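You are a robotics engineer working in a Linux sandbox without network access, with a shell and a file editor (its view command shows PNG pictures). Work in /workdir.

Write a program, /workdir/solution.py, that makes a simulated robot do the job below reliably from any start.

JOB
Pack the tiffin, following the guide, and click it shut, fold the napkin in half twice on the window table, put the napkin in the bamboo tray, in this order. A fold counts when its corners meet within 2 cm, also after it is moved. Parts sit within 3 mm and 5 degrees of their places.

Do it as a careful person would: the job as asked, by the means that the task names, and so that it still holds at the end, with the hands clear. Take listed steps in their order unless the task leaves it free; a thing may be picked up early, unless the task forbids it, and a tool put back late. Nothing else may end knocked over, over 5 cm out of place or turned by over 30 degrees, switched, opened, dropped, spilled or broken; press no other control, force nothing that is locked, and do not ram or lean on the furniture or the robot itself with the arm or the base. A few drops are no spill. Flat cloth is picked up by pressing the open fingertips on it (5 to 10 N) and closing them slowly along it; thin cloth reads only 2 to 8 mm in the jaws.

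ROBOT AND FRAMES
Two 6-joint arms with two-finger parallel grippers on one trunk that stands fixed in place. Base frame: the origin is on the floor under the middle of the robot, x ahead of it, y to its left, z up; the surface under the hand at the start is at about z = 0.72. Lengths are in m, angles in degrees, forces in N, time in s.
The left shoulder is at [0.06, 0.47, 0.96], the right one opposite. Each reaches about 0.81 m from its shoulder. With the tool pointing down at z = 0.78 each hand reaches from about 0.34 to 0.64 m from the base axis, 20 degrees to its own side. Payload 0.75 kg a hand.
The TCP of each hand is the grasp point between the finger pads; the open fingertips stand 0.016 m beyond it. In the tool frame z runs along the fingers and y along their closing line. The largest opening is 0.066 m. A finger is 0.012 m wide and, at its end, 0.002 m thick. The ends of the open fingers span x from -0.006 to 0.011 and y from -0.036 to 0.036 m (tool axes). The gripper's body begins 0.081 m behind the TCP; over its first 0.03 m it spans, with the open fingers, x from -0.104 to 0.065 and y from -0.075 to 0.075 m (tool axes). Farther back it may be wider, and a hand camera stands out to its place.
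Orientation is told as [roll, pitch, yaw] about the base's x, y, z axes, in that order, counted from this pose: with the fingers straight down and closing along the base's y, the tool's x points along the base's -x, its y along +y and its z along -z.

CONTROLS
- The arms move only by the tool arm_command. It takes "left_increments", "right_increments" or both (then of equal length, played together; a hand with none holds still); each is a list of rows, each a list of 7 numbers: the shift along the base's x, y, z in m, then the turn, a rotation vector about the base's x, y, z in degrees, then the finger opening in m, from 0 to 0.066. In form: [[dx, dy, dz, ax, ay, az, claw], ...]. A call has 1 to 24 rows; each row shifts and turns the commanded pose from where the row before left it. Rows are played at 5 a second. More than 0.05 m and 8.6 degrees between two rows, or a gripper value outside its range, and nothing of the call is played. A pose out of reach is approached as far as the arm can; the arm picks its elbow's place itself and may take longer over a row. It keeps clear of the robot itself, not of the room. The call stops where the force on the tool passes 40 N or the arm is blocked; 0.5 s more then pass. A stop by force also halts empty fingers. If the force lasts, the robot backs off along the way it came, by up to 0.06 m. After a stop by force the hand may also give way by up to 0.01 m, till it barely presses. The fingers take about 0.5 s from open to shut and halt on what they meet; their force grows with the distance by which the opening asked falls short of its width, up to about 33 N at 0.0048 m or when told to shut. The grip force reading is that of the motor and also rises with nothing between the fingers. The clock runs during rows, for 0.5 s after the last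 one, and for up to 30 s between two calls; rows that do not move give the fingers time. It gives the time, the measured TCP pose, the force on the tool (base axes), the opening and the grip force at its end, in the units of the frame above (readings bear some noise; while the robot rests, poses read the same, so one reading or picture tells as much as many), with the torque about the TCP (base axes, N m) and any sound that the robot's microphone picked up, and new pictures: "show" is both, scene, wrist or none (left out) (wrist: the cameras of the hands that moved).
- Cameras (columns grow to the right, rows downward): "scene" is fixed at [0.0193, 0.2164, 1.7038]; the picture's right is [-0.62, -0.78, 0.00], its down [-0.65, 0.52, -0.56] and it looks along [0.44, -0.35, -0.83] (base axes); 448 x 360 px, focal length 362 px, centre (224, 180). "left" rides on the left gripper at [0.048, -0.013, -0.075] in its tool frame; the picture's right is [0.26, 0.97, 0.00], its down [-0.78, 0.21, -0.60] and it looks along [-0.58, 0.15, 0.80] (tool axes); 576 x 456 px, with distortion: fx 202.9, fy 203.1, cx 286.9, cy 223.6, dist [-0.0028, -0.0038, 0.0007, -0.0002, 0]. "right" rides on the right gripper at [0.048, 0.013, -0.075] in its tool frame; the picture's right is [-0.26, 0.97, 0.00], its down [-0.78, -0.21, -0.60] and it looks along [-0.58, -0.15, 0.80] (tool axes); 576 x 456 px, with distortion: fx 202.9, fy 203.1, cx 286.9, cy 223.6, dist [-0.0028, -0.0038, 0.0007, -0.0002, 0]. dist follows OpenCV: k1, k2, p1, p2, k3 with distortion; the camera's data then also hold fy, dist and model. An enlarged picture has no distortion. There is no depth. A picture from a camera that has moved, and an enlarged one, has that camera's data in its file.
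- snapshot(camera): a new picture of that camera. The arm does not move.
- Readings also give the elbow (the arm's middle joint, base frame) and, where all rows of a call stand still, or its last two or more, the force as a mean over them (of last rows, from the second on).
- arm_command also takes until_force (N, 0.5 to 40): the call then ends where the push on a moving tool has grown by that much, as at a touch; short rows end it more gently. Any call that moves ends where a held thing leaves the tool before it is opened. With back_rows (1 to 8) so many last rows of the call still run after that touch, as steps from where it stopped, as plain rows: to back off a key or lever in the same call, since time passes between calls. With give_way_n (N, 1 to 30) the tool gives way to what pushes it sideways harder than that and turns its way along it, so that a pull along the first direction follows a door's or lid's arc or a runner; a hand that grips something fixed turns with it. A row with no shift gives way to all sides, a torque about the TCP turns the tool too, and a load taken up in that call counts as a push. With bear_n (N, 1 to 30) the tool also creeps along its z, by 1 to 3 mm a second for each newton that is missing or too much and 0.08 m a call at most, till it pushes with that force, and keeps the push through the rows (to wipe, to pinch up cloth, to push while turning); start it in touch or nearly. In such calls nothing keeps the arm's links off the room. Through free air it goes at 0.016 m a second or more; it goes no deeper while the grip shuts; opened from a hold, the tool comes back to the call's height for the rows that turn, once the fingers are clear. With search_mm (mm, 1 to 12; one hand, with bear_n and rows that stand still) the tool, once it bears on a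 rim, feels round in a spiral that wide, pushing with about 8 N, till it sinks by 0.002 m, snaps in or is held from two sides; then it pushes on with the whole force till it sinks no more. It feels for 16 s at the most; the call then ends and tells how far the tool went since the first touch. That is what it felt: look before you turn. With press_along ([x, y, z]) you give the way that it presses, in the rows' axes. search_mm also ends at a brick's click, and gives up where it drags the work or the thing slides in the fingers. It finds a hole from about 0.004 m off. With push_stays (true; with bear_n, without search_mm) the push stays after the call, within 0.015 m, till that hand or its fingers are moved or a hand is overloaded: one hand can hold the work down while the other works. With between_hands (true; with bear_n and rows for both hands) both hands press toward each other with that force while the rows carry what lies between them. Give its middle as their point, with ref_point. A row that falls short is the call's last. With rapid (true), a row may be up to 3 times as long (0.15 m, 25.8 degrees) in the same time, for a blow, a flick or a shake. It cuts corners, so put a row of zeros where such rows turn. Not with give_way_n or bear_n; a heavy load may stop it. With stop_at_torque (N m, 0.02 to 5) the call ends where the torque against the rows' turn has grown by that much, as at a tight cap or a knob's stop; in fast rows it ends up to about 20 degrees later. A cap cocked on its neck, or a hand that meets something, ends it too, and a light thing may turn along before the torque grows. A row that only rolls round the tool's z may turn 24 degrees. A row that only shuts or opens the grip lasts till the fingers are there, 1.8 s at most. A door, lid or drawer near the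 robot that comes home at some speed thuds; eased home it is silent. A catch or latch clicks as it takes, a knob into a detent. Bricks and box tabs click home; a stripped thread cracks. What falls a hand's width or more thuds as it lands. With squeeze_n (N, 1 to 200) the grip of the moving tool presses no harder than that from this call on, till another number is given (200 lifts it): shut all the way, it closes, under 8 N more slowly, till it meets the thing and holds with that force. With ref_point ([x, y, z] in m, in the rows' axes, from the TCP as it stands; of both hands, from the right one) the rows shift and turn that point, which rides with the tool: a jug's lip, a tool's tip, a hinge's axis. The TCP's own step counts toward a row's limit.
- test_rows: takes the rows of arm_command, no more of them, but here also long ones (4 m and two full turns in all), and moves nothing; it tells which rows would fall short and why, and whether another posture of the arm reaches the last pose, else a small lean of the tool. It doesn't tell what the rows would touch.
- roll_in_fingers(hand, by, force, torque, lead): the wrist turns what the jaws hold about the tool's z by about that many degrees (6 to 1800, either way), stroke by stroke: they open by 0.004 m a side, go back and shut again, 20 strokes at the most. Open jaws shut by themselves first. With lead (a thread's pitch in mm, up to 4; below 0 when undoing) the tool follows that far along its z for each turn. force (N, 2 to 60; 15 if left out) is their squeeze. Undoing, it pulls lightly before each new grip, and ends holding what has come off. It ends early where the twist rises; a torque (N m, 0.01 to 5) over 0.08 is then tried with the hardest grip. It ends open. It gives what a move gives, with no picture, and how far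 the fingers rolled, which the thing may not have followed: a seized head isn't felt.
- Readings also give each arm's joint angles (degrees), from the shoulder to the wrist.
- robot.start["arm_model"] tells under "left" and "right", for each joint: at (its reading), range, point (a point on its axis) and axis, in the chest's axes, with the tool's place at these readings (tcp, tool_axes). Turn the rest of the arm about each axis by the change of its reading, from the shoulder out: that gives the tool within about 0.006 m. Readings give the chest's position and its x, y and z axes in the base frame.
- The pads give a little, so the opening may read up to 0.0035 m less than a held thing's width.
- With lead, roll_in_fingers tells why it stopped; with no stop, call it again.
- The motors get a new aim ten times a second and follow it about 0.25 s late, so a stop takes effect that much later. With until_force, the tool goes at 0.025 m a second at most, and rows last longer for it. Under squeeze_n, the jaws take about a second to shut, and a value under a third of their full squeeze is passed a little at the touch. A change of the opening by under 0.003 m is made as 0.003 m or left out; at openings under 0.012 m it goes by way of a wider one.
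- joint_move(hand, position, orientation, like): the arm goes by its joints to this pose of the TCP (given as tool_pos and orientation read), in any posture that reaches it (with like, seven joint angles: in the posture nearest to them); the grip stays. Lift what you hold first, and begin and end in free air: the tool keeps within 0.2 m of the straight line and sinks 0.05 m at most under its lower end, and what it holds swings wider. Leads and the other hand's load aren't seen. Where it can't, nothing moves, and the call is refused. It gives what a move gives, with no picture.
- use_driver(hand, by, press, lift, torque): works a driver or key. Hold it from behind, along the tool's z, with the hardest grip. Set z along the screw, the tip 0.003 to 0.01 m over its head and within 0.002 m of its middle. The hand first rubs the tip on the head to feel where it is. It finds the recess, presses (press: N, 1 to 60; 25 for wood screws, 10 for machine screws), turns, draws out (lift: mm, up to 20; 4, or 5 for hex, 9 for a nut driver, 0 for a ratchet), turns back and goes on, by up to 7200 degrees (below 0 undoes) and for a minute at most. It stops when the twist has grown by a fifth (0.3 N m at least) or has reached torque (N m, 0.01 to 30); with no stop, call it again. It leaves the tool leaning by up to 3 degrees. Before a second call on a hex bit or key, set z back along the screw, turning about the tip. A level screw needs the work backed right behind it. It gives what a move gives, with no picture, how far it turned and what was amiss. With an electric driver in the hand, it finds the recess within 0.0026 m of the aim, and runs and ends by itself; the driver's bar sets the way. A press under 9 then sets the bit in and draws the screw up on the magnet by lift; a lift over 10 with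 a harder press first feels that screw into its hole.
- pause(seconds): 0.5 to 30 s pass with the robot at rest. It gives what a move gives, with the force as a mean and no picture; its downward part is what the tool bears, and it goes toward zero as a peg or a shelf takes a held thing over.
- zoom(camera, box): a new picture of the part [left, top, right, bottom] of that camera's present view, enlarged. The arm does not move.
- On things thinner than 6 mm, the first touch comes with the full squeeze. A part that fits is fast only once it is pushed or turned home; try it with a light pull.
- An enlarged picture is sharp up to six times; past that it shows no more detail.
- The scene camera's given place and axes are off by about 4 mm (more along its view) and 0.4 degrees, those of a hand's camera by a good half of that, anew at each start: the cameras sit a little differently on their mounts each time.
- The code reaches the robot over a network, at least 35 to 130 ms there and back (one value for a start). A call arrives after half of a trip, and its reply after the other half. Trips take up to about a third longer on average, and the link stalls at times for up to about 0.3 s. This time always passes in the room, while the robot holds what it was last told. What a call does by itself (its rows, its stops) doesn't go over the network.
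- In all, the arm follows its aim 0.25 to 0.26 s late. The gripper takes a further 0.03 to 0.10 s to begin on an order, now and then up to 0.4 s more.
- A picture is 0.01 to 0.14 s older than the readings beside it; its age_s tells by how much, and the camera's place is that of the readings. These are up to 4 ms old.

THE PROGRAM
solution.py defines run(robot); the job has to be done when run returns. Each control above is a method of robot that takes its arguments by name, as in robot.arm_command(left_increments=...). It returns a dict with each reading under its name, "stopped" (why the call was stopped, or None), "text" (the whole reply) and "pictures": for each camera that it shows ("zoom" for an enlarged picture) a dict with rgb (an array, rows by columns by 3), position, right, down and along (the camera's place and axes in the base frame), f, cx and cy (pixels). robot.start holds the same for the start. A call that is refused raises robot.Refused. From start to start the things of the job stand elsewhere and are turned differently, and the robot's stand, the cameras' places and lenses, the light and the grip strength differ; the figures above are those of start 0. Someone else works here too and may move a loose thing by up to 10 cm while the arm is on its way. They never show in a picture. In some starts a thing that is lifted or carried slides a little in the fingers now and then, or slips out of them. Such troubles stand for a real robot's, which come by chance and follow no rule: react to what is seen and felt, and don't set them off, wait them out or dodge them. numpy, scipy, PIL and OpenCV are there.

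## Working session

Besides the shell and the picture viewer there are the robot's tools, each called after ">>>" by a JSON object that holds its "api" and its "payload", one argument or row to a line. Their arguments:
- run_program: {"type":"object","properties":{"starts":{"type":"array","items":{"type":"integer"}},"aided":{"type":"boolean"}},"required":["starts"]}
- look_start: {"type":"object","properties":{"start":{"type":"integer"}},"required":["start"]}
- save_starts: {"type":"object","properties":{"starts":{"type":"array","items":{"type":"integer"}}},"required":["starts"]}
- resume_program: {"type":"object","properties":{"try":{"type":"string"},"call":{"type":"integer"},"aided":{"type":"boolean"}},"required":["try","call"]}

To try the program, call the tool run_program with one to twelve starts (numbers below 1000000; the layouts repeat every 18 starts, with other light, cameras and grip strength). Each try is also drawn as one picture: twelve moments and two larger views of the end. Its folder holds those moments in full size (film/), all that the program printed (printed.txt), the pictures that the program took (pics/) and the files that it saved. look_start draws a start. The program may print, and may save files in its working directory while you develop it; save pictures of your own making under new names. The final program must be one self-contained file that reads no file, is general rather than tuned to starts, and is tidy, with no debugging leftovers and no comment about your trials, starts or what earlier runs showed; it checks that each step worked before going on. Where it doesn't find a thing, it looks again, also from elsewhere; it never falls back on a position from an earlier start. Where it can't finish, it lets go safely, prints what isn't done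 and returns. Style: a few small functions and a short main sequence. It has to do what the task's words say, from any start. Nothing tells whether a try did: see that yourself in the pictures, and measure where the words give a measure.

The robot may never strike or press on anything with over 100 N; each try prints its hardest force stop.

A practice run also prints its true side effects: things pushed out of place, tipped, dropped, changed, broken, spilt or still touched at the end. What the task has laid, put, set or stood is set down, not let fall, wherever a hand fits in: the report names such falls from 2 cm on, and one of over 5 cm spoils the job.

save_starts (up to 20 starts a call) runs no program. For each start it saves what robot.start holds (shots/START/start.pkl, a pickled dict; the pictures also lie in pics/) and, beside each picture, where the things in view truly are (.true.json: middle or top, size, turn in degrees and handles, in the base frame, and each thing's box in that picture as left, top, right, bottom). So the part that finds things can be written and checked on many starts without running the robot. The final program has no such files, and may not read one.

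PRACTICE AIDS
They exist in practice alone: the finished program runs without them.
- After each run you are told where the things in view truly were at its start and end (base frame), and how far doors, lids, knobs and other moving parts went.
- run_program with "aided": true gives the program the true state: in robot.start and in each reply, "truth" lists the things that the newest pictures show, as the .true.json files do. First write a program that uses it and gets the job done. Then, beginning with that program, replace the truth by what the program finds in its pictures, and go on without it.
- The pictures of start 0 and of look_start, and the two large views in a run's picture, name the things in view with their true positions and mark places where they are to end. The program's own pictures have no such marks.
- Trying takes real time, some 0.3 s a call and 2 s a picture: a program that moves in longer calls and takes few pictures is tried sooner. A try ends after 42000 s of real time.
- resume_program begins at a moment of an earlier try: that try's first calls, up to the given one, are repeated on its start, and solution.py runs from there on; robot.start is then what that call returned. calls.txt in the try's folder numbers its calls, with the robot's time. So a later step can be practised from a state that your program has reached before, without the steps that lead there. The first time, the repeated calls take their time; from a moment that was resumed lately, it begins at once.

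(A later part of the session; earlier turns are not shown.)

>>> {"api": "resume_program", "payload": {
  "try": "089_start19",
  "call": 87,
  "aided": true
}}

```text
start 19: the program ran to its end; ended at 222 s after 45 calls; force stops 0; side effects: tf napkin is still touched; picture: runs/101_start19/film.png
truly, at the start (base frame, m): yellow rice tin middle [0.578, -0.411, 0.752], turned -90.0 degrees; roti roll middle [0.342, -0.412, 0.739], turned 0.0 degrees; roti roll middle [0.402, -0.412, 0.739], turned 0.0 degrees; roti roll middle [0.455, -0.423, 0.739], turned 15.0 degrees; laddoo sweet middle [0.549, -0.202, 0.747], turned -90.0 degrees; laddoo sweet middle [0.549, -0.277, 0.747], turned -90.0 degrees; laddoo sweet middle [0.625, -0.17, 0.747], turned -158.0 degrees; laddoo sweet middle [0.641, -0.254, 0.747], turned -134.0 degrees; red tiffin tin middle [0.383, -0.549, 0.752], turned -90.0 degrees; green tiffin tin middle [0.469, -0.675, 0.755], turned -90.0 degrees; tiffin lid middle [0.568, -0.562, 0.744], turned -90.0 degrees; napkin middle [0.452, 0.172, 0.72], its own corners [[0.339, 0.326, 0.721], [0.299, 0.069, 0.721], [0.558, 0.025, 0.721], [0.598, 0.282, 0.722]], 100% lying open; window table top [0.655, -0.4, 0.72], turned -90.0 degrees; tray top [0.415, -0.239, 0.733], turned -90.0 degrees; bamboo tray middle [0.415, -0.239, 0.739], turned -90.0 degrees; blue board middle [0.483, -0.437, 0.724], turned -90.0 degrees
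truly, at the end (base frame, m): yellow rice tin middle [0.578, -0.411, 0.752], turned -90.0 degrees; roti roll middle [0.342, -0.412, 0.739], turned 0.0 degrees; roti roll middle [0.402, -0.412, 0.739], turned 0.0 degrees; roti roll middle [0.455, -0.423, 0.739], turned 15.0 degrees; laddoo sweet middle [0.549, -0.202, 0.747], turned -90.0 degrees; laddoo sweet middle [0.549, -0.277, 0.747], turned -90.0 degrees; laddoo sweet middle [0.625, -0.17, 0.747], turned -158.0 degrees; laddoo sweet middle [0.641, -0.254, 0.747], turned -134.0 degrees; red tiffin tin middle [0.383, -0.549, 0.752], turned -90.0 degrees; green tiffin tin middle [0.469, -0.675, 0.755], turned -90.0 degrees; tiffin lid middle [0.568, -0.562, 0.744], turned -90.0 degrees; napkin middle [0.386, 0.029, 0.722], its own corners [[0.381, 0.175, 0.722], [0.498, -0.054, 0.721], [0.503, -0.05, 0.721], [0.38, 0.173, 0.723]], 53% lying open; window table top [0.655, -0.4, 0.72], turned -90.0 degrees; tray top [0.415, -0.239, 0.733], turned -90.0 degrees; bamboo tray middle [0.415, -0.239, 0.739], turned -90.0 degrees; blue board middle [0.483, -0.437, 0.724], turned -90.0 degrees
0.4:0.13/2.9 
F 9 0.4:0.17/2.9 0.9:-0.71/2.8 1.8:-0.40/3.3 2.8:-0.79/3.7 2.4:0.10/3.6 1.4:0.08/3.2 0.4:0.15/3.0 -0.5:0.52/3.0 -1.6:0.63/3.2 -2.4:0.56/3.6 -1.5:-0.07/3.1 -0.5:-0.12/2.8 0.2:-0.60/2.7 [ 7.6 -5.7 13. ] [0.422 0.054 0.723]

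F 20 0.7:-0.60/2.8 1.7:-0.89/3.3 2.5:-0.94/3.3 4.0:-0.91/4.0 3.6:-0.21/4.0 2.2:-0.20/3.5 1.4:-0.14/3.2 0.5:-0.11/2.8 -0.4:0.51/2.6 -1.1:0.69/2.7 -0.5:-0.16/2.6 0.5:-0.90/2.8 1.3:-0.91/3.0 [ 5.9 -5.  21.7] [0.426 0.05  0.723]

give 3 4.4:-0.76/4.5 4.4:-0.52/4.6 4.4:-0.49/4.5 4.4:-0.59/4.5 [0.425 0.051 0.725]

give -3 1.6:-0.29/3.7 1.6:-0.20/3.7 1.6:-0.10/3.7 1.6:-0.13/3.6 [0.425 0.051 0.724]
```

```bash
cd /workdir && for r in 073 074 075 076 077; do for d in runs/${r}_*; do echo "== $d"; head -c 800 $d/printed.txt; echo; done; done; cat t31.py | head -40
```

```text
== runs/073_start4
(4, 0.052, 0.022, 0.005) pressed [1,-4] pressed [5] pressed [2] reg [-3,-2] moved [2,-6] span [4,17,19,4] hump [27,32,33,27] clamp [22,49,50,19] w 0.0026 0.0026 up [34,59,60,32] 
way -59 hang [[14,3,0]] down [[33,1,1],[26,4,5]] MAX 46 [11, 0]
way 121 hang [[19,1,-1]] down [[-38,-1,-3],[-34,-4,-7]] MAX 58 [0, 0]
way -59 hang [[11,6,-2]] down [[33,2,1],[31,3,7]] MAX 52 [11, 0]left [[34,2,0],[29,4,6]] MAX 51 
== runs/074_start4
(4, 0.052, 0.022, 0) pressed [3,-4] pressed [1,5] pressed [7] pressed [-2] reg [-3,-1] moved [4,-5] span [-4,19,20,-6] hump [16,31,31,16] clamp [26,40,41,26] w 0.0037 0.0048 up [32,52,54,31] 
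way -59 hang [[14,3,1]] down [[29,1,5],[24,3,9]] MAX 47 [13, 0]
way 121 hang [[14,2,1]] down [[12,2,-3],[-35,-2,-5]] MAX 41 [0, 0]
way -59 hang [[14,3,-2]] down [[31,0,2],[28,2,6]] MAX 48 [13, 0]left [[32,0,2],[27,3,5]] MAX 47 
== runs/075_start4
(4, 0.05, 0.022, 0) p1 r[2,5,3,0] l[-1,3,-2,3] g1 r[4,5,4,12] l[-1,3,-2,18] 
up r[9,12,9,14] l[-11,12,-7,22] aim r[0,10,1,14] l[-4,8,0,21] p r[-2,4,0,12] l[1,3,5,15] 
up l[-5,15,1,15] aim l[-6,8,-1,15] p l[-3,4,2,11] 
span [-5,12,14,-6] hump [20,28,30,19] clamp [26,26,28,25] w 0.0048 0.0081 up [35,37,38,32] 
way -59 hang [[0,2,2]] down [[13,4,7],[12,6,7]] MAX 29 len [96,90,79,99] [20, 0]
way 121 hang [[2,1,3]]   !! t=199.3 ["right hand out of reach, approached as far as the arm can: row 16 (row 16: the arm would meet the robot's body"]
  !! t=200.2 ["right hand out of reach, approached as far as the arm can: row 1 (row 1: the arm would meet the robot's body; "]
  !! t=200.9 ["right hand out of reach, approached as far as the arm can: row 1 (row 1: the arm would meet the robot's body; "]
  
== runs/076_start4
(4, 0.05, 0.022, 0.005, 0) p1 [1,3,2,2] up [3,12,-1,14] p [3,3,-1,11] 
span [4,-3,-3,4] hump [16,10,7,15] drift [2,4] clamp [14,10,10,18] w 0.0026 
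lean 0 hang [[-21,6,10],[6,3,-5]] down [[18,6,2],[-23,5,12]] MAX 38 len [105] 0
lean 0.35 hang [[-20,7,16],[8,3,-4]] down [[15,6,3],[-22,6,17]] MAX 42 len [105] -20
lean 0.35 hang [[-20,7,20],[6,3,-4]] down [[13,6,1],[-22,7,19]] MAX 43 len [104] -20
lean 0.6 hang [[-19,8,22],[7,5,-3]] down [[13,5,2],[-21,8,21]] MAX 45 len [106] -34left [[14,4,2],[-22,7,21]] MAX 46 len [176] 
== runs/077_start4
(4, 0.05, 0.03, 0.005, 0.008) p1 [-1,3,-2,2] up [1,12,-2,17] p [0,3,-1,17] 
span [9,9,9,9] hump [31,25,26,31] drift [-1,7] clamp [27,35,31,29] w 0.0022 
lean 0 hang [[1,7,2],[17,8,-9]] down [[24,7,-4],[-6,11,2]] MAX 31 len [98] 0
lean 0.35 hang [[-3,7,7],[16,5,-8]] down [[21,7,-4],[-10,9,5]] MAX 29 len [100] -20
lean 0.35 hang [[2,9,6],[13,4,-7]] down [[21,7,-4],[-5,9,6]] MAX 28 len [100] -20
lean 0.6 hang [[2,8,7],[16,6,-8]] down [[22,8,-4],[-2,12,6]] MAX 32 len [102] -34left [[23,8,-3],[-1,12,5]] MAX 33 len [174] 
CASES={4:(P(.387,.030,TABLE_Z),-149),3:(P(.385,.037,TABLE_Z),-149),12:(P(.388,.038,TABLE_Z),-148)}
VAR=[(4,.05,.022,.005,0),(4,.05,.03,.005,.008)]
def astride(arm,red,gather):
    view=look(arm); half=.046+gather/2
    a,b=[wrap(stripes(view,arm.tip+s*.046*red,red,.021)-s*half,CHECKS) for s in (-1,1)]
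    return (a+b)/2,gather+b-a
def run(robot):
    k=int(open('/workdir/k.txt').read()); DRY or open('/workdir/k.txt','w').write(str(k+1)); S,W0,W1,RISE,OFF=VAR[k%len(VAR)]; print(VAR[k%len(VAR)],end=' ')
    d=Dev(robot,'/workdir/data/s67_%d.pkl'%S); L,R=d.L,d.R; m=lambda v:str((np.array(v)*1e3).round().astype(int).tolist()).replace(' ',''); globals().update(DEBUG=lambda t,*a:None)
    if DRY: globals().update(stripes=lambda *a:0); Cloth.recentre=lambda s,b:b.middle; R.move(*R.reaching(P(.38,0,.94),hand_pose(1.5))); L.move(P(.33,.3,.96),hand_pose(.5))
    an=D(CASES[S][1]); box=Box(CASES[S][0],np.array([.13,.26]),an,turn(an*UP).T[:2]); (inward,across),back=box.axes,box.angle+np.pi; red=across; ims=[]; c0=None
    def meas(tag,way,k):
        if DRY: return print(tag,np.degrees(R.q).round().astype(int).tolist())
        v=d.look(R); c=corners(d); B=np.array([heading(way),heading(way+np.pi/2),UP])
        ims.append(cv2.resize(d.scene(at(R.tip-.05*B[0],R.tip[2]*.5+.36),.11)['pictures']['zoom']['rgb'][...,::-1],(240,192)) if k else cv2.resize(v.rgb[120:296,180:400,::-1].clip(0,255).astype(np.uint8),(240,192)))
        if k: print(tag,m((np.array([[-.5,.5,.5,-.5],[-.5,-.5,.5,.5],[.5,-.5,.5,-.5]])@c@B.T)[:,k].T),end=' ')
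        elif c0 is not None: print(tag,m((c-c0)@across*[1,-1,-1,1]),end=' ')
        if k and k[0]==0: print('MAX',round(1e3*max(np.linalg.norm(u-q) for u in c for q in c)),'len',m([np.mean([(R.tip-mine(d,u))@B[0] for u in c])]),end=' ')
        return c
    R.opening=.066
    poses=hover({R:R.reaching(box.middle-OFF*inward,hand_pose(back),back)},box,red); rot=poses[R][1]; tip0=poses[R][0]+rot@TIP
    def tell(tag,g):
        o=astride(R,red,g); print(tag,m([(R.tip-tip0)@red,R.tip[2]-TABLE_Z,*o]),end=' '); return o
    press_on(poses); c0=meas('',0,[]); tell('p1',0); floor=R.pos[2]
    stroke(poses,np.linspace(.066,W0,5)[1:]); g=.066-W0
    for attempt in range(4):
        lift_off([R],.008); R.grip(.066,2); o=tell('up',g)
        settle({R:(at(R.pos-o[0]*red,floor+.005),R.rot)},.0015)
        play({R:[[0]*6+[.066]]*6},**PRESS); o=tell('p',g)
        if abs(o[0])<.0035: break
    print(); meas('span',0,[])
    stroke(poses,np.linspace(.066,W1,11)[1:]); meas('hump',0,[]); t0=R.tip
    lift_off([R],RISE); print('drift',m([(R.tip-t0)@red,(R.tip-t0)[2]]),end=' '); R.grip(0,2)
    meas('clamp',0,[]); print('w',R.width,end=' ')
    ahead=box.angle+np.pi/2; cur=at(R.tip,TABLE_Z); settle(carry({R:(np.zeros(3),rot)},ahead,[(cur+.03*UP,0)]),.003)
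    steep=((-.14,.145),(-.12,.105),(-.1,.082),(-.04,.028),(0,.012)); flat=((-.18,.135),(-.17,.112),(-.11,.082),(-.04,.028),(0,.012)); E=P(.39,-.04,TABLE_Z)
    for way,lean,path in ((-90,0,steep),(-90,.35,steep),(-90,.35,flat),(-90,.6,steep)):
        way=D(way); print('\nlean',lean,end=' '); begin=E+path[0][0]*heading(way); spin=wrap(way-ahead); H={R:(np.zeros(3),leaning(lean,ahead+np.pi)@hand_pose(back))}
        carry(H,ahead,[(cur+(begin-cur)*k+path[0][1]*UP,spin) for k in (0,.5,1,1,1,1)]); meas('hang',way,[1,2]); lean and ims and ims.pop()
        settle(carry(H,ahead,[(E+w*heading(way)+z*UP,spin) for w,z in path[1:]],.012),.004); meas('down',way,[0,1]); print(round(np.degrees(np.arcsin(R.rot[:,2]@heading(way)))),end=''); cur=E
```

```bash
cd /workdir && cp src/70_napkin.py old/70_napkin_E.py
python3 - <<'E'
s=open('src/70_napkin.py').read()
a=s.index('def pinch_raised'); b=s.index('def carry(')
s=s[:a]+'''def off_hump(arm, red, taken):
    """How far the fingertips stand from the middle of a hump that takes up about so much cloth; and how much it does."""
    view, half = look(arm), 0.046 + taken / 2
    a, b = (wrap(stripes(view, arm.tip + side * 0.046 * red, red, 0.021) - side * half, CHECKS) for side in (-1, 1))
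    return (a + b) / 2, taken + b - a


def pinch_doubled(arm, pose, red):
    """Pinch both layers of the doubled napkin's middle line: raise a low hump, span that anew, and gather it into a tall loop."""
    arm.opening = OPEN
    press_astride({arm: pose}, red)
    DEBUG("see", "press")
    floor = arm.pos[2]
    stroke({arm: [0.062, 0.058, 0.054, 0.05, 0.05]})
    DEBUG("see", "g")
    for _ in range(4):
        lift_off([arm], 0.008)
        arm.grip(SPAN)
        miss, taken = off_hump(arm, red, 0.016)
        settle({arm: (at(arm.pos - miss * red, floor + 0.005), pose[1])}, 0.0015)
        play({arm: [[0] * 6 + [SPAN]] * 5 + [levelling(arm)] + [[0] * 6 + [SPAN]] * 2}, **PRESS)
        miss, taken = off_hump(arm, red, taken)
        DEBUG("span", miss, taken)
        if abs(miss) < 0.003:
            break
    DEBUG("see", "pre")
    stroke({arm: np.arange(SPAN - 0.004, NECK - 0.001, -0.004)})
    DEBUG("see", "g")
    if RAISED:
        lift_off([arm], RAISED)
        arm.grip(0.0, 2)
    else:
        stroke({arm: [0, 0, 0]})
    DEBUG("see", "shut")
    DEBUG("shut", [arm], [])
    DEBUG("span", *off_hump(arm, red, 0.068))


'''+s[b:]
a=s.index('def drape('); b=s.index('def let_go')
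s=s[:a]+'''def drape(poses, ahead, end, toward, lean, loop=0.0):
    """Lift pinched cloth till it hangs, turn its side `ahead` toward a bearing, brush it along and lay it flat up to `end`."""
    start, spin = at(np.mean([arm.tip for arm in poses], 0), TABLE_Z), wrap(toward - ahead)
    holds = {arm: (at(1.01 * (arm.tip - start), 0), rot) for arm, (_, rot) in poses.items()}
    (begin, *_), *slope = [(end + way * heading(toward) + max(height - loop, 0.014) * UP, spin, lean * share) for way, height, share in BRUSH]
    settle(carry(holds, ahead, [(start + 0.03 * UP, 0, 0)]), 0.003)
    DEBUG("lifted", holds)
    carry(holds, ahead, [(at(start + (begin - start) * k, begin[2]), spin * k, lean * k) for k in (0, 0.25, 0.5, 0.75, 1, 1, 1)])
    DEBUG("hang", toward)
    settle(carry(holds, ahead, slope, 0.012), 0.004)
    DEBUG("down", toward)
    let_go(poses, toward)
    DEBUG("left", toward)


'''+s[b:]
s=s.replace("drape(poses, FIRST_END, FIRST_WAY, LEAN1, 0.001)","drape(poses, box.angle + np.pi, FIRST_END, FIRST_WAY, LEAN1)")
a=s.index('def second_fold('); b=s.index('def put_napkin')
s=s[:a]+'''def second_fold(left, right, box, red):
    """Pinch the doubled napkin's middle line near its open edge, and lay the hanging halves down together."""
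    (inward, across), back, arm = box.axes, box.angle + np.pi, left if HAND == "L" else right
    arm.opening, red = OPEN, red * across
    tip = box.middle - (0.065 - DEPTH) * inward
    pose = tip_pose(tip, hand_pose(back, 0.2, box.angle)) if HAND == "L" else arm.reaching(tip, hand_pose(back), back)
    poses = hover({arm: pose}, box, red)
    pinch_doubled(arm, poses[arm], red)
    drape(poses, box.angle + np.pi / 2, SECOND_END + 0.05 * (HAND == "L") * heading(np.pi / 2), SECOND_WAY, LEAN2 * (HAND == "R"), 0.016)


'''+s[b:]
s=s.replace("SECOND_END, SECOND_WAY = np.array([0.41, 0.0, TABLE_Z]), np.radians(-65)","SECOND_END, SECOND_WAY = np.array([0.45, -0.01, TABLE_Z]), np.radians(-80)")
s=s.replace("RIN, RAISED, LEAN1, LEAN2 = 0.05, False, 0.25, 0.35","HAND, DEPTH, SPAN, NECK, RAISED, LEAN1, LEAN2 = 'R', 0.025, 0.06, 0.024, 0, 0.25, 0.35")
open('src/70_napkin.py','w').write(s)
h=open('t_naph.py').read()
h=h.replace("        if tag=='closed'","        if tag=='span': return p('<%+.0f,%.0f>'%(a[0]*1e3,a[1]*1e3))\n        if tag=='closed'")
h=h.replace("pic(tag,at(R.tip,.75)+.02*Y if d.stage>1","pic(tag,at((R if R.tip[2]<.9 else L).tip,.75)+.04*Y-.03*X if d.stage>1")
h=h.replace("second_fold(L,R,box,-reds[1]); park(L)","HAND=='R' or park(R); second_fold(L,R,box,-reds[1]); park(L)")
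open('t_naph.py','w').write(h)
E
cat > t46.py <<'E'
CASES={19:(P(.386,.033,TABLE_Z),-149),28:(P(.390,.036,TABLE_Z),-148),18:(P(.383,.031,TABLE_Z),-149)}
VAR=eval(open('/workdir/var.txt').read())
def run(robot):
    k=int(open('/workdir/k.txt').read()); DRY or open('/workdir/k.txt','w').write(str(k+1)); V=VAR[int(os.environ.get('K',k))%len(VAR)]; print(V,end=' '); globals().update(V)
    d=Dev(robot,'/workdir/data/s89_%d.pkl'%S); L,R=d.L,d.R; napkin_hooks(d); d.stage=2; hook(d)
    if DRY: R.move(*R.reaching(P(.38,0,.94),hand_pose(1.5))); L.move(P(.33,.3,.96),hand_pose(.5))
    an=D(CASES[S][1]); box=Box(CASES[S][0],np.array([.13,.26]),an,turn(an*UP).T[:2])
    try: HAND=='R' or park(R); second_fold(L,R,box,1)
    finally: d.save()
E
echo "[dict(S=19,HAND='R'),dict(S=19,HAND='L')]" > var.txt; echo 0 > k.txt
cat t_common.py t_naph.py t46.py > t.py; ./build.sh t.py; for K in 0 1; do K=$K V=1 DRY=1 python3 dry.py 19 2>&1 | tail -5 | cut -c1-250; done
```

```text
{'S': 19, 'HAND': 'R'} shut l [326,298,944] q[ 33  -4 114  -2  69  63] z[ 0. -0. -1.] r [417,47,732] q[ 58  60  55 -11  48  33] z[ 0.3   0.18 -0.94]
hang l [326,298,944] q[ 33  -4 114  -2  69  63] z[ 0. -0. -1.] r [418,172,851] q[57 59 43 19 33 44] z[ 0.24  0.69 -0.68]
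down l [326,298,944] q[ 33  -4 114  -2  69  63] z[ 0. -0. -1.] r [450,-10,735] q[51 51 73 -8 33 49] z[ 0.31  0.25 -0.92]
dry ok 43.4 25
{'S': 19, 'HAND': 'L'} shut l [417,56,738] q[46 57 58 10 67 72] z[-0.16 -0.11 -0.98] r [330,-300,950] q[ 31  -5 114   1  71  59] z[ 0.  0. -1.]
hang l [418,222,851] q[32 30 86  6 72 40] z[-0.19 -0.04 -0.98] r [330,-300,950] q[ 31  -5 114   1  71  59] z[ 0.  0. -1.]
down l [451,40,736] q[43 62 48 16 67 46] z[-0.16 -0.23 -0.96] r [330,-300,950] q[ 31  -5 114   1  71  59] z[ 0.  0. -1.]
dry ok 48.39999999999999 28
```

```bash
cd /workdir && sed -i 's/np.array(\[0.45, -0.01, TABLE_Z\])/np.array([0.45, -0.05, TABLE_Z])/; s/SECOND_END + 0.05 \* (HAND/SECOND_END + 0.09 * (HAND/' src/70_napkin.py && ./build.sh t.py && echo 0 > k.txt
```

```text
(no output)
```

>>> {"api": "resume_program", "payload": {
  "try": "089_start19",
  "call": 87,
  "aided": true
}}

```text
start 19: the program ran to its end; ended at 216 s after 47 calls; force stops 0; side effects: none; picture: runs/102_start19/film.png
truly, at the start (base frame, m): yellow rice tin middle [0.578, -0.411, 0.752], turned -90.0 degrees; roti roll middle [0.342, -0.412, 0.739], turned 0.0 degrees; roti roll middle [0.402, -0.412, 0.739], turned 0.0 degrees; roti roll middle [0.455, -0.423, 0.739], turned 15.0 degrees; laddoo sweet middle [0.549, -0.202, 0.747], turned -90.0 degrees; laddoo sweet middle [0.549, -0.277, 0.747], turned -90.0 degrees; laddoo sweet middle [0.625, -0.17, 0.747], turned -158.0 degrees; laddoo sweet middle [0.641, -0.254, 0.747], turned -134.0 degrees; red tiffin tin middle [0.383, -0.549, 0.752], turned -90.0 degrees; green tiffin tin middle [0.469, -0.675, 0.755], turned -90.0 degrees; tiffin lid middle [0.568, -0.562, 0.744], turned -90.0 degrees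; napkin middle [0.452, 0.172, 0.72], its own corners [[0.339, 0.326, 0.721], [0.299, 0.069, 0.721], [0.558, 0.025, 0.721], [0.598, 0.282, 0.722]], 100% lying open; window table top [0.655, -0.4, 0.72], turned -90.0 degrees; tray top [0.415, -0.239, 0.733], turned -90.0 degrees; bamboo tray middle [0.415, -0.239, 0.739], turned -90.0 degrees; blue board middle [0.483, -0.437, 0.724], turned -90.0 degrees
truly, at the end (base frame, m): yellow rice tin middle [0.578, -0.411, 0.752], turned -90.0 degrees; roti roll middle [0.342, -0.412, 0.739], turned 0.0 degrees; roti roll middle [0.455, -0.423, 0.739], turned 15.0 degrees; laddoo sweet middle [0.549, -0.202, 0.747], turned -90.0 degrees; laddoo sweet middle [0.549, -0.277, 0.747], turned -90.0 degrees; laddoo sweet middle [0.625, -0.17, 0.747], turned -158.0 degrees; laddoo sweet middle [0.641, -0.254, 0.747], turned -134.0 degrees; red tiffin tin middle [0.383, -0.549, 0.752], turned -90.0 degrees; green tiffin tin middle [0.469, -0.675, 0.755], turned -90.0 degrees; tiffin lid middle [0.568, -0.562, 0.744], turned -90.0 degrees; napkin middle [0.417, -0.014, 0.727], its own corners [[0.489, 0.034, 0.724], [0.488, 0.034, 0.721], [0.501, 0.015, 0.721], [0.484, 0.038, 0.726]], 27% lying open; window table top [0.655, -0.4, 0.72], turned -90.0 degrees; tray top [0.415, -0.239, 0.733], turned -90.0 degrees; bamboo tray middle [0.415, -0.239, 0.739], turned -90.0 degrees; blue board middle [0.483, -0.437, 0.724], turned -90.0 degrees
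{'S': 19, 'HAND': 'R'} r+0 g [12,9,9,12] <-2,14> pre [8,8,9,8] g [22,28,30,21] shut [37,39,43,36] w 4.9 <+3,57> w 2.9 hang [[-14,1,7,6],[0,-1,0,0],[3,-4,-1,1]] left [[-17,4,4,9],[8,-2,-1,-5]] MAX2 29 t=216
```

```bash
cd /workdir && ls runs/102*/
```

```text
calls.txt
film
film.png
m.png
pics
printed.txt
solution.py
state.pkl
```

View /workdir/runs/102_start19/m.png

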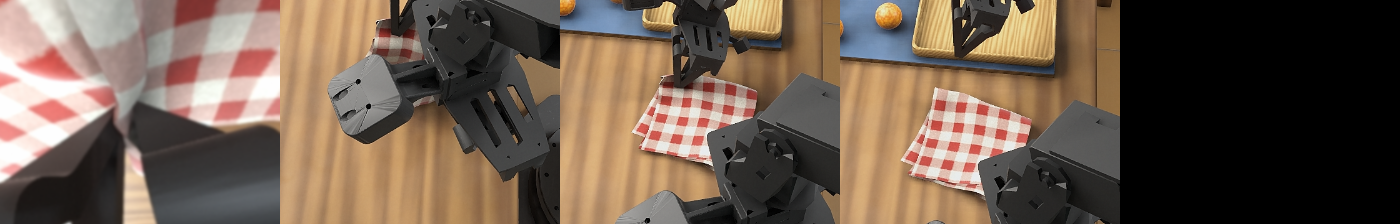

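```bash
cd /workdir && ls runs/102_start19/pics | tail -12 | tr '\n' ' ' && python3 -c "
import cv2,glob,numpy as np
f=sorted(glob.glob('runs/102_start19/pics/*zoom*.png'))[-2:]
ims=[cv2.imread(k) for k in f]; print([i.shape for i in ims])
h,w=ims[0].shape[:2]
cv2.imwrite('v/a.png',np.hstack([cv2.resize(i[int(h*.25):int(h*.92),int(w*.12):int(w*.8)],(560,440),interpolation=cv2.INTER_CUBIC) for i in ims]))"
```

```text
146_right.json 146_right.png 151_right.json 151_right.png 153_scene.json 153_scene.png 154_zoom.json 154_zoom.png 158_zoom.json 158_zoom.png 162_zoom.json 162_zoom.png [(360, 448, 3), (360, 448, 3)]
```

View /workdir/v/a.png

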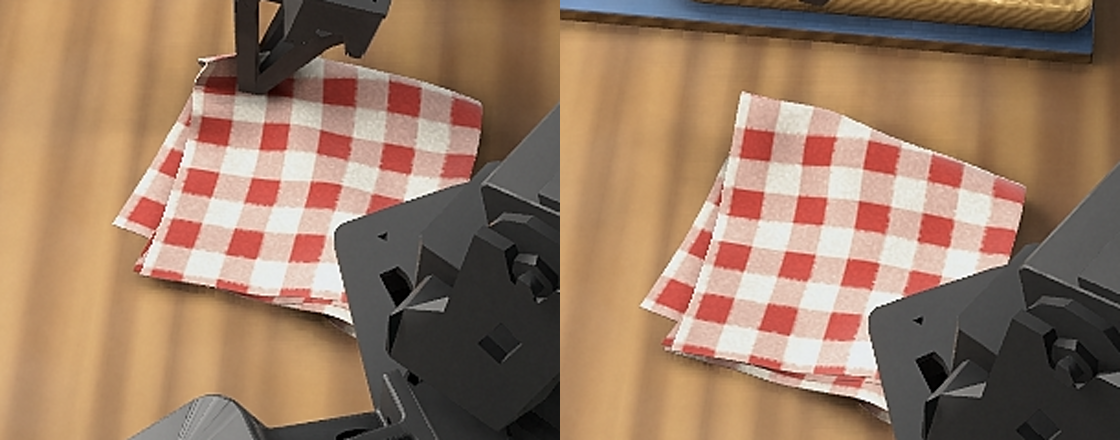

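```bash
cd /workdir
cat > t47.py <<'E'
CASES={19:(P(.386,.033,TABLE_Z),-149),28:(P(.390,.036,TABLE_Z),-148),18:(P(.383,.031,TABLE_Z),-149)}
VAR=eval(open('/workdir/var.txt').read())
def run(robot):
    k=int(open('/workdir/k.txt').read()); DRY or open('/workdir/k.txt','w').write(str(k+1)); V=VAR[int(os.environ.get('K',k))%len(VAR)]; globals().update(V)
    d=Dev(robot,'/workdir/data/s89_%d.pkl'%S); L,R=d.L,d.R; napkin_hooks(d); d.stage=2; hook(d)
    if DRY: R.move(*R.reaching(P(.38,0,.94),hand_pose(1.5))); L.move(P(.33,.3,.96),hand_pose(.5))
    an=D(CASES[S][1]); box=Box(CASES[S][0],np.array([.13,.26]),an,turn(an*UP).T[:2]); L.move(P(.25,.42,.97),hand_pose(.5))
    (inward,across),back=box.axes,box.angle+np.pi; R.opening=OPEN
    pose=hover({R:R.reaching(box.middle-(.065-DEPTH)*inward,hand_pose(back),back)},box,across)[R]; pinch_doubled(R,pose,across)
    cur=at(R.tip,TABLE_Z); settle(carry({R:(np.zeros(3),pose[1])},an+np.pi/2,[(cur+.03*UP,0,0)]),.003); was=0
    for side,tilt,lean,x in TRIES:
        print('\n',(side,tilt,lean),end=' '); ahead=an+side*np.pi/2; toward=D(-90); spin=wrap(toward-ahead); end=P(x,-.05,TABLE_Z); H={R:(np.zeros(3),hand_pose(back,tilt,back))}
        (begin,*_),*slope=[(end+way*heading(toward)+max(h-.016,.014)*UP,spin,lean*sh) for way,h,sh in BRUSH]
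        carry(H,ahead,[(at(cur+(begin-cur)*k,begin[2]+.02*(k<1)),was+(spin-was)*k,lean*k) for k in (0,.125,.25,.375,.5,.625,.75,.875,1,1,1)]); DEBUG('hang',toward)
        settle(carry(H,ahead,slope,.012),.004); cur,was=end,spin
        if not DRY: d.pic('',at(R.tip,.73)+.05*Y-.04*side*X,.1); c=corners(d); B=np.array([heading(toward),heading(toward+np.pi/2)]); print('down',((c-c.mean(0))@B.T*[-1e3,1e3])[[2,1,0,3][::side]].T.round().astype(int).tolist(),'MAX',round(1e3*max(np.linalg.norm(u-q) for u in c for q in c)),end='')
    let_go([R],toward); DEBUG('left',toward); d.save()
E
echo "[dict(S=19,TRIES=[(-1,0,.2,.34),(-1,.25,.1,.34),(-1,-.3,.2,.34),(1,0,.2,.45),(-1,0,0,.34)])]" > var.txt; echo 0 > k.txt
cat t_common.py t_naph.py t47.py > t.py; ./build.sh t.py; V=1 DRY=1 python3 dry.py 19 2>&1 | tail -14 | cut -c1-250
```

```text
  File "/workdir/dry.py", line 35, in <module>
    G['run'](r); print('dry ok',r.t,r.calls)
    ~~~~~~~~^^^
  File "solution.py", line 1585, in run
    carry(H,ahead,[(at(cur+(begin-cur)*k,begin[2]+.02*(k<1)),was+(spin-was)*k,lean*k) for k in (0,.125,.25,.375,.5,.625,.75,.875,1,1,1)]); DEBUG('hang',toward)
    ~~~~~^^^^^^^^^^^^^^^^^^^^^^^^^^^^^^^^^^^^^^^^^^^^^^^^^^^^^^^^^^^^^^^^^^^^^^^^^^^^^^^^^^^^^^^^^^^^^^^^^^^^^^^^^^^^^^^^^^^^^^^^^^^^^^^^
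  File "solution.py", line 1348, in carry
    sweep(ways, step)
    ~~~~~^^^^^^^^^^^^
  File "solution.py", line 266, in sweep
    return follow(poses)
  File "solution.py", line 243, in follow
    raise Mishap(f"the {arm.side} arm cannot reach {np.round(way[-1][0], 3)}")
<run_path>.Mishap: the right arm cannot reach [0.336 0.128 0.863]
```

```bash
cd /workdir && cat > dbg.py <<'E'
_sweep=sweep
def sweep(ways,step=.02):
    try: return _sweep(ways,step)
    except Mishap:
        for A,w in ways.items():
            print('now',np.degrees(A.q).round())
            for p,r in w: q=A.posture(p,r); print((p*1e3).round(),r[:,2].round(2),None if q is None else np.degrees(q).round())
        raise
E
cat t_common.py t_naph.py t47.py dbg.py > t2.py; ./build.sh t2.py; DRY=1 python3 dry.py 19 2>&1 | head -16 | cut -c1-150
```

```text
 (-1, 0, 0.2) now [ 58.  58.  55. -11.  50.  33.]
[426.  39. 879.] [-0.4   0.66 -0.64] [40. 59. 41. 52. 76. -2.]
[409.  62. 885.] [ 0.02 -0.02 -1.  ] None
[398.  73. 885.] [ 0.05 -0.02 -1.  ] None
[375.  85. 879.] [ 0.79 -0.04 -0.61] [ 74.  60.  40. -54.  74.   1.]
[369.  93. 883.] [ 0.5   0.14 -0.86] [ 69.  54.  43. -27.  66. -30.]
[361. 102. 883.] [ 0.36  0.24 -0.9 ] [ 66.  52.  44. -15.  62. -53.]
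[352. 111. 884.] [ 0.23  0.3  -0.92] [ 65.  53.  41.  -5.  64. -77.]
[344. 119. 884.] [ 0.13  0.38 -0.92] [ 63.  53.  42.   4.  61. -99.]
[336. 128. 863.] [ 0.    0.46 -0.89] [  61.   55.   44.   15.   58. -124.]
[336. 128. 863.] [ 0.    0.46 -0.89] [  61.   55.   44.   15.   58. -124.]
[336. 128. 863.] [ 0.    0.46 -0.89] [  61.   55.   44.   15.   58. -124.]
Traceback (most recent call last):
  File "/workdir/dry.py", line 35, in <module>
    G['run'](r); print('dry ok',r.t,r.calls)
```

```bash
cd /workdir && python3 - <<'E'
s=open('src/70_napkin.py').read()
s=s.replace("ways[arm].append(arm.reaching(tip, rot, toward + np.pi * (heading(toward) @ (tip - arm.shoulder) < 0)))","ways[arm].append(arm.reaching(tip, rot, toward + np.pi * (heading(toward) @ (tip - arm.shoulder) < 0) if len(holds) > 1 else None))")
open('src/70_napkin.py','w').write(s)
E
./build.sh t.py; V=1 DRY=1 python3 dry.py 19 2>&1 | tail -14 | cut -c1-250 | sed 's/l \[.*\] r \[/r [/'
```

```text
shut r [417,47,732] q[ 58  60  55 -11  48  33] z[ 0.3   0.18 -0.94]

 (-1, 0, 0.2) hang r [340,135,851] q[  63   55   43    7   59 -120] z[ 0.09  0.4  -0.91]

 (-1, 0.25, 0.1) hang r [340,136,851] q[  59   54   46   22   57 -134] z[-0.06  0.51 -0.86]

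 (-1, -0.3, 0.2) hang r [340,136,850] q[  69   56   42  -14   60 -104] z[ 0.34  0.29 -0.89]

 (1, 0, 0.2) hang r [450,135,850] q[54 58 44 14 38 45] z[ 0.27  0.61 -0.74]

 (-1, 0, 0) hang r [340,135,848] q[  65   53   47    1   55 -115] z[ 0.18  0.39 -0.9 ]
dry ok 101.99999999999999 43
```

>>> {"api": "resume_program", "payload": {
  "try": "089_start19",
  "call": 87,
  "aided": true
}}

```text
start 19: the program ran to its end; ended at 273 s after 76 calls; force stops 0; side effects: none; picture: runs/103_start19/film.png
truly, at the start (base frame, m): yellow rice tin middle [0.578, -0.411, 0.752], turned -90.0 degrees; roti roll middle [0.342, -0.412, 0.739], turned 0.0 degrees; roti roll middle [0.402, -0.412, 0.739], turned 0.0 degrees; roti roll middle [0.455, -0.423, 0.739], turned 15.0 degrees; laddoo sweet middle [0.549, -0.202, 0.747], turned -90.0 degrees; laddoo sweet middle [0.549, -0.277, 0.747], turned -90.0 degrees; laddoo sweet middle [0.625, -0.17, 0.747], turned -158.0 degrees; laddoo sweet middle [0.641, -0.254, 0.747], turned -134.0 degrees; red tiffin tin middle [0.383, -0.549, 0.752], turned -90.0 degrees; green tiffin tin middle [0.469, -0.675, 0.755], turned -90.0 degrees; tiffin lid middle [0.568, -0.562, 0.744], turned -90.0 degrees; napkin middle [0.452, 0.172, 0.72], its own corners [[0.339, 0.326, 0.721], [0.299, 0.069, 0.721], [0.558, 0.025, 0.721], [0.598, 0.282, 0.722]], 100% lying open; window table top [0.655, -0.4, 0.72], turned -90.0 degrees; tray top [0.415, -0.239, 0.733], turned -90.0 degrees; bamboo tray middle [0.415, -0.239, 0.739], turned -90.0 degrees; blue board middle [0.483, -0.437, 0.724], turned -90.0 degrees
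truly, at the end (base frame, m): yellow rice tin middle [0.578, -0.411, 0.752], turned -90.0 degrees; roti roll middle [0.402, -0.412, 0.739], turned 0.0 degrees; roti roll middle [0.455, -0.423, 0.739], turned 15.0 degrees; laddoo sweet middle [0.549, -0.202, 0.747], turned -90.0 degrees; laddoo sweet middle [0.549, -0.277, 0.747], turned -90.0 degrees; laddoo sweet middle [0.625, -0.17, 0.747], turned -158.0 degrees; laddoo sweet middle [0.641, -0.254, 0.747], turned -134.0 degrees; red tiffin tin middle [0.383, -0.549, 0.752], turned -90.0 degrees; green tiffin tin middle [0.469, -0.675, 0.755], turned -90.0 degrees; tiffin lid middle [0.568, -0.562, 0.744], turned -90.0 degrees; napkin middle [0.357, -0.01, 0.729], its own corners [[0.276, 0.026, 0.721], [0.29, 0.029, 0.722], [0.268, 0.012, 0.721], [0.282, 0.012, 0.721]], 27% lying open; window table top [0.655, -0.4, 0.72], turned -90.0 degrees; tray top [0.415, -0.239, 0.733], turned -90.0 degrees; bamboo tray middle [0.415, -0.239, 0.739], turned -90.0 degrees; blue board middle [0.483, -0.437, 0.724], turned -90.0 degrees
r+2 g [13,8,8,14] <-0,12> pre [7,7,6,6] g [35,25,26,40] shut [43,34,36,50] w 5.3 <-0,57> 
 (-1, 0, 0.2) hang [[9,20,-12,-17],[-8,21,-8,-4],[7,0,-7,-1]] down [[-18, -3, 16, 5], [-10, -15, 24, 1]] MAX 48
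 (-1, 0.25, 0.1) hang [[6,24,-15,-17],[-9,16,-5,-3],[7,1,-7,-1]] down [[-25, 1, 20, 5], [-8, -12, 20, -1]] MAX 53
 (-1, -0.3, 0.2) hang [[14,23,-15,-22],[-3,10,-3,-4],[3,5,-9,1]] down [[-20, 1, 14, 4], [-8, -11, 20, 0]] MAX 44
 (1, 0, 0.2) hang [[-1,-12,9,6],[5,-14,7,3],[7,-11,0,4]] down [[-4, 3, -1, 2], [-2, -18, 14, 5]] MAX 32
 (-1, 0, 0) hang [[-9,13,-1,-2],[-19,12,4,4],[11,1,-10,-3]] down [[-7, 7, 9, -8], [4, -4, 12, -11]] MAX 29left [[-8,9,6,-8],[-11,11,-3,3]] MAX2 28 t=273
```

View /workdir/runs/103_start19/m.png

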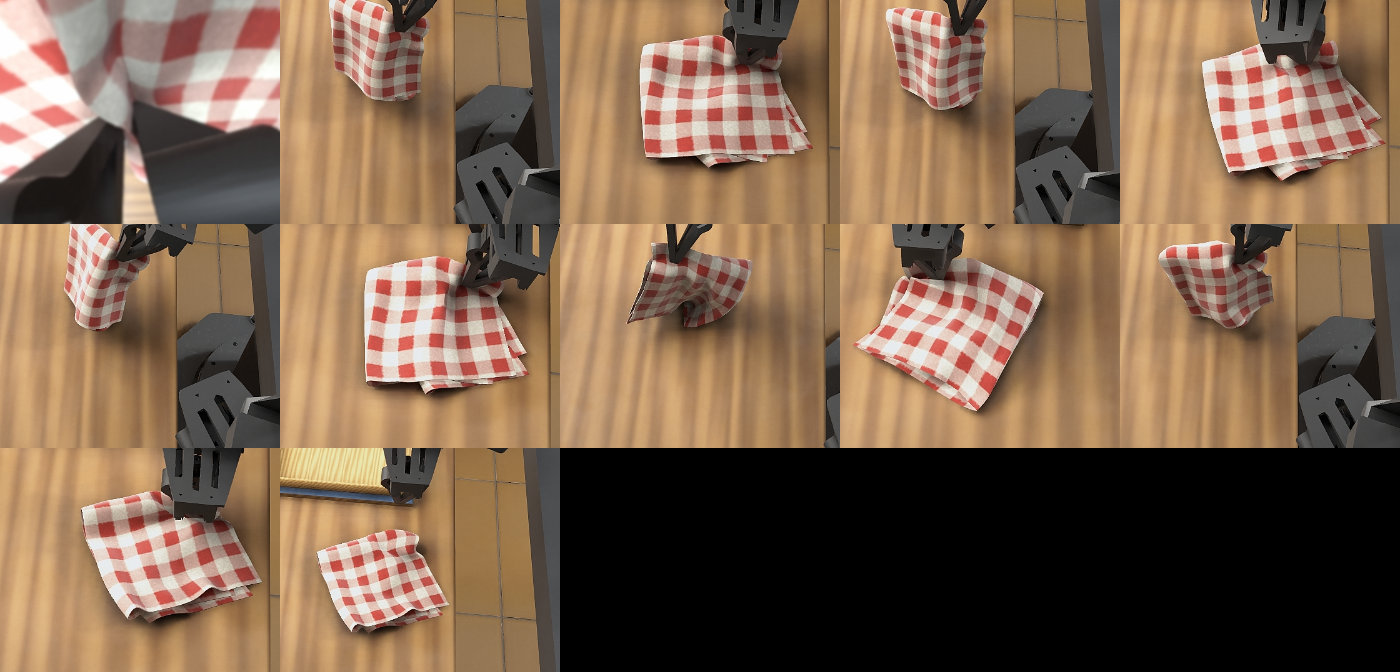

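```bash
cd /workdir
python3 - <<'E'
import pickle,glob,numpy as np,cv2
ims=[]
for r in sorted(glob.glob('runs/100_*'))+['runs/103_start19']:
    st=pickle.load(open(r+'/state.pkl','rb')); out=[]
    for e in st['log']:
        for o in e['truth'] or []:
            if o['name']=='napkin' and 0.45<o['lies_open']<.6 and o['top_z']<.76: out.append((round((o['top_z']-.72)*1e3),round(o['lies_open'],2)))
    print(r,out[:3])
print([o for o in st['log'][0]['truth'] if o['name']=='napkin'])
E
```

```text
runs/100_start11 [(13, 0.53), (13, 0.53), (13, 0.53)]
runs/100_start14 [(28, 0.54), (28, 0.54), (28, 0.54)]
runs/100_start18 [(13, 0.54), (13, 0.54), (13, 0.54)]
runs/100_start23 [(14, 0.54), (14, 0.54), (14, 0.54)]
runs/100_start28 [(13, 0.53), (13, 0.53), (13, 0.53)]
runs/100_start5 [(13, 0.54), (13, 0.54), (13, 0.54)]
runs/103_start19 [(14, 0.53), (14, 0.53), (14, 0.53)]
[{'name': 'napkin', 'centre': [0.382, 0.032, 0.722], 'corners': [[0.391, -0.114, 0.73], [0.502, -0.045, 0.721], [0.371, 0.178, 0.722], [0.263, 0.109, 0.729]], 'top_z': 0.734, 'own_corners': [[0.371, 0.178, 0.722], [0.497, -0.049, 0.721], [0.502, -0.045, 0.721], [0.369, 0.177, 0.724]], 'lies_open': 0.53}]
```

```bash
cd /workdir && cat > t48.py <<'E'
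CASES={19:(P(.386,.033,TABLE_Z),-149)}; S=19
def run(robot):
    d=Dev(robot,'/workdir/data/s89_%d.pkl'%S); L,R=d.L,d.R; napkin_hooks(d); d.stage=2; hook(d)
    if DRY: R.move(*R.reaching(P(.38,0,.94),hand_pose(1.5))); L.move(P(.33,.3,.96),hand_pose(.5))
    an=D(CASES[S][1]); box=Box(CASES[S][0],np.array([.13,.26]),an,turn(an*UP).T[:2]); (inward,across),back=box.axes,box.angle+np.pi
    def tell():
        if DRY: return
        o=d.true('napkin')[0]; print('top',round((o['top_z']-.72)*1e3),((np.array(o['corners'])[:,2]-.72)*1e3).round(),((np.array(o['own_corners'])-box.middle)@box.axes.T*1e3).round().T.tolist())
    park(R); DRY or d.pic('',P(.36,.02,.72),.14); tell()
    for A,spots in ((L,(-.083,-.05,0)),(R,(.05,.083))):
        for s in spots:
            A.opening=OPEN; pos,rot=A.reaching(box.middle+.057*inward+s*across,hand_pose(back,.2*(A is L),an)); A.move(pos+.05*UP,rot); press_on({A:(pos,rot)}); lift_off([A],.016); A.move(A.pos+.04*UP); DRY or d.look(A); tell()
        park(A)
    DRY or d.pic('',P(.36,.02,.72),.14); tell(); robot.pause(seconds=10); DRY or d.look(R); tell(); d.save()
E
cat t_common.py t_naph.py t48.py > t.py; ./build.sh t.py; DRY=1 python3 dry.py 19 2>&1 | tail -4 | cut -c1-250
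```

```text
  File "solution.py", line 1585, in run
    DRY or d.pic('',P(.36,.02,.72),.14); tell(); robot.pause(seconds=10); DRY or d.look(R); tell(); d.save()
                                                 ^^^^^^^^^^^
AttributeError: 'Robot' object has no attribute 'pause'
```

>>> {"api": "resume_program", "payload": {
  "try": "089_start19",
  "call": 87,
  "aided": true
}}

```text
start 19: the program ran to its end; ended at 239 s after 74 calls; force stops 0; side effects: none; picture: runs/104_start19/film.png
truly, at the start (base frame, m): yellow rice tin middle [0.578, -0.411, 0.752], turned -90.0 degrees; roti roll middle [0.342, -0.412, 0.739], turned 0.0 degrees; roti roll middle [0.402, -0.412, 0.739], turned 0.0 degrees; roti roll middle [0.455, -0.423, 0.739], turned 15.0 degrees; laddoo sweet middle [0.549, -0.202, 0.747], turned -90.0 degrees; laddoo sweet middle [0.549, -0.277, 0.747], turned -90.0 degrees; laddoo sweet middle [0.625, -0.17, 0.747], turned -158.0 degrees; laddoo sweet middle [0.641, -0.254, 0.747], turned -134.0 degrees; red tiffin tin middle [0.383, -0.549, 0.752], turned -90.0 degrees; green tiffin tin middle [0.469, -0.675, 0.755], turned -90.0 degrees; tiffin lid middle [0.568, -0.562, 0.744], turned -90.0 degrees; napkin middle [0.452, 0.172, 0.72], its own corners [[0.339, 0.326, 0.721], [0.299, 0.069, 0.721], [0.558, 0.025, 0.721], [0.598, 0.282, 0.722]], 100% lying open; window table top [0.655, -0.4, 0.72], turned -90.0 degrees; tray top [0.415, -0.239, 0.733], turned -90.0 degrees; bamboo tray middle [0.415, -0.239, 0.739], turned -90.0 degrees; blue board middle [0.483, -0.437, 0.724], turned -90.0 degrees
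truly, at the end (base frame, m): yellow rice tin middle [0.578, -0.411, 0.752], turned -90.0 degrees; roti roll middle [0.342, -0.412, 0.739], turned 0.0 degrees; roti roll middle [0.402, -0.412, 0.739], turned 0.0 degrees; roti roll middle [0.455, -0.423, 0.739], turned 15.0 degrees; laddoo sweet middle [0.549, -0.202, 0.747], turned -90.0 degrees; laddoo sweet middle [0.549, -0.277, 0.747], turned -90.0 degrees; laddoo sweet middle [0.625, -0.17, 0.747], turned -158.0 degrees; laddoo sweet middle [0.641, -0.254, 0.747], turned -134.0 degrees; red tiffin tin middle [0.383, -0.549, 0.752], turned -90.0 degrees; green tiffin tin middle [0.469, -0.675, 0.755], turned -90.0 degrees; tiffin lid middle [0.568, -0.562, 0.744], turned -90.0 degrees; napkin middle [0.376, 0.028, 0.721], its own corners [[0.367, 0.176, 0.722], [0.494, -0.051, 0.721], [0.493, -0.048, 0.722], [0.359, 0.17, 0.724]], 53% lying open; window table top [0.655, -0.4, 0.72], turned -90.0 degrees; tray top [0.415, -0.239, 0.733], turned -90.0 degrees; bamboo tray middle [0.415, -0.239, 0.739], turned -90.0 degrees; blue board middle [0.483, -0.437, 0.724], turned -90.0 degrees
top 14 [10.  1.  2.  9.] [[-62.0, -53.0, -59.0, -60.0], [-132.0, 127.0, 127.0, -132.0]]
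top 14 [7. 1. 2. 6.] [[-61.0, -52.0, -57.0, -56.0], [-133.0, 127.0, 125.0, -133.0]]
top 14 [2. 1. 2. 1.] [[-60.0, -52.0, -56.0, -52.0], [-133.0, 127.0, 125.0, -133.0]]
top 15 [1. 1. 2. 1.] [[-57.0, -47.0, -49.0, -48.0], [-132.0, 129.0, 125.0, -131.0]]
top 12 [1. 1. 2. 0.] [[-57.0, -48.0, -49.0, -48.0], [-132.0, 128.0, 125.0, -131.0]]
top 13 [1. 1. 2. 0.] [[-57.0, -49.0, -50.0, -47.0], [-132.0, 128.0, 125.0, -131.0]]
top 13 [1. 1. 2. 0.] [[-57.0, -49.0, -50.0, -47.0], [-132.0, 128.0, 125.0, -131.0]]
top 13 [1. 1. 2. 0.] [[-57.0, -49.0, -50.0, -47.0], [-132.0, 128.0, 125.0, -131.0]]
```

```bash
cd /workdir && python3 -c "
import cv2,glob,numpy as np
f=sorted(glob.glob('runs/104_start19/pics/*zoom*.png'))[-2:]
ims=[cv2.imread(k) for k in f]
cv2.imwrite('v/a.png',np.hstack(ims))"
```

```text
(no output)
```

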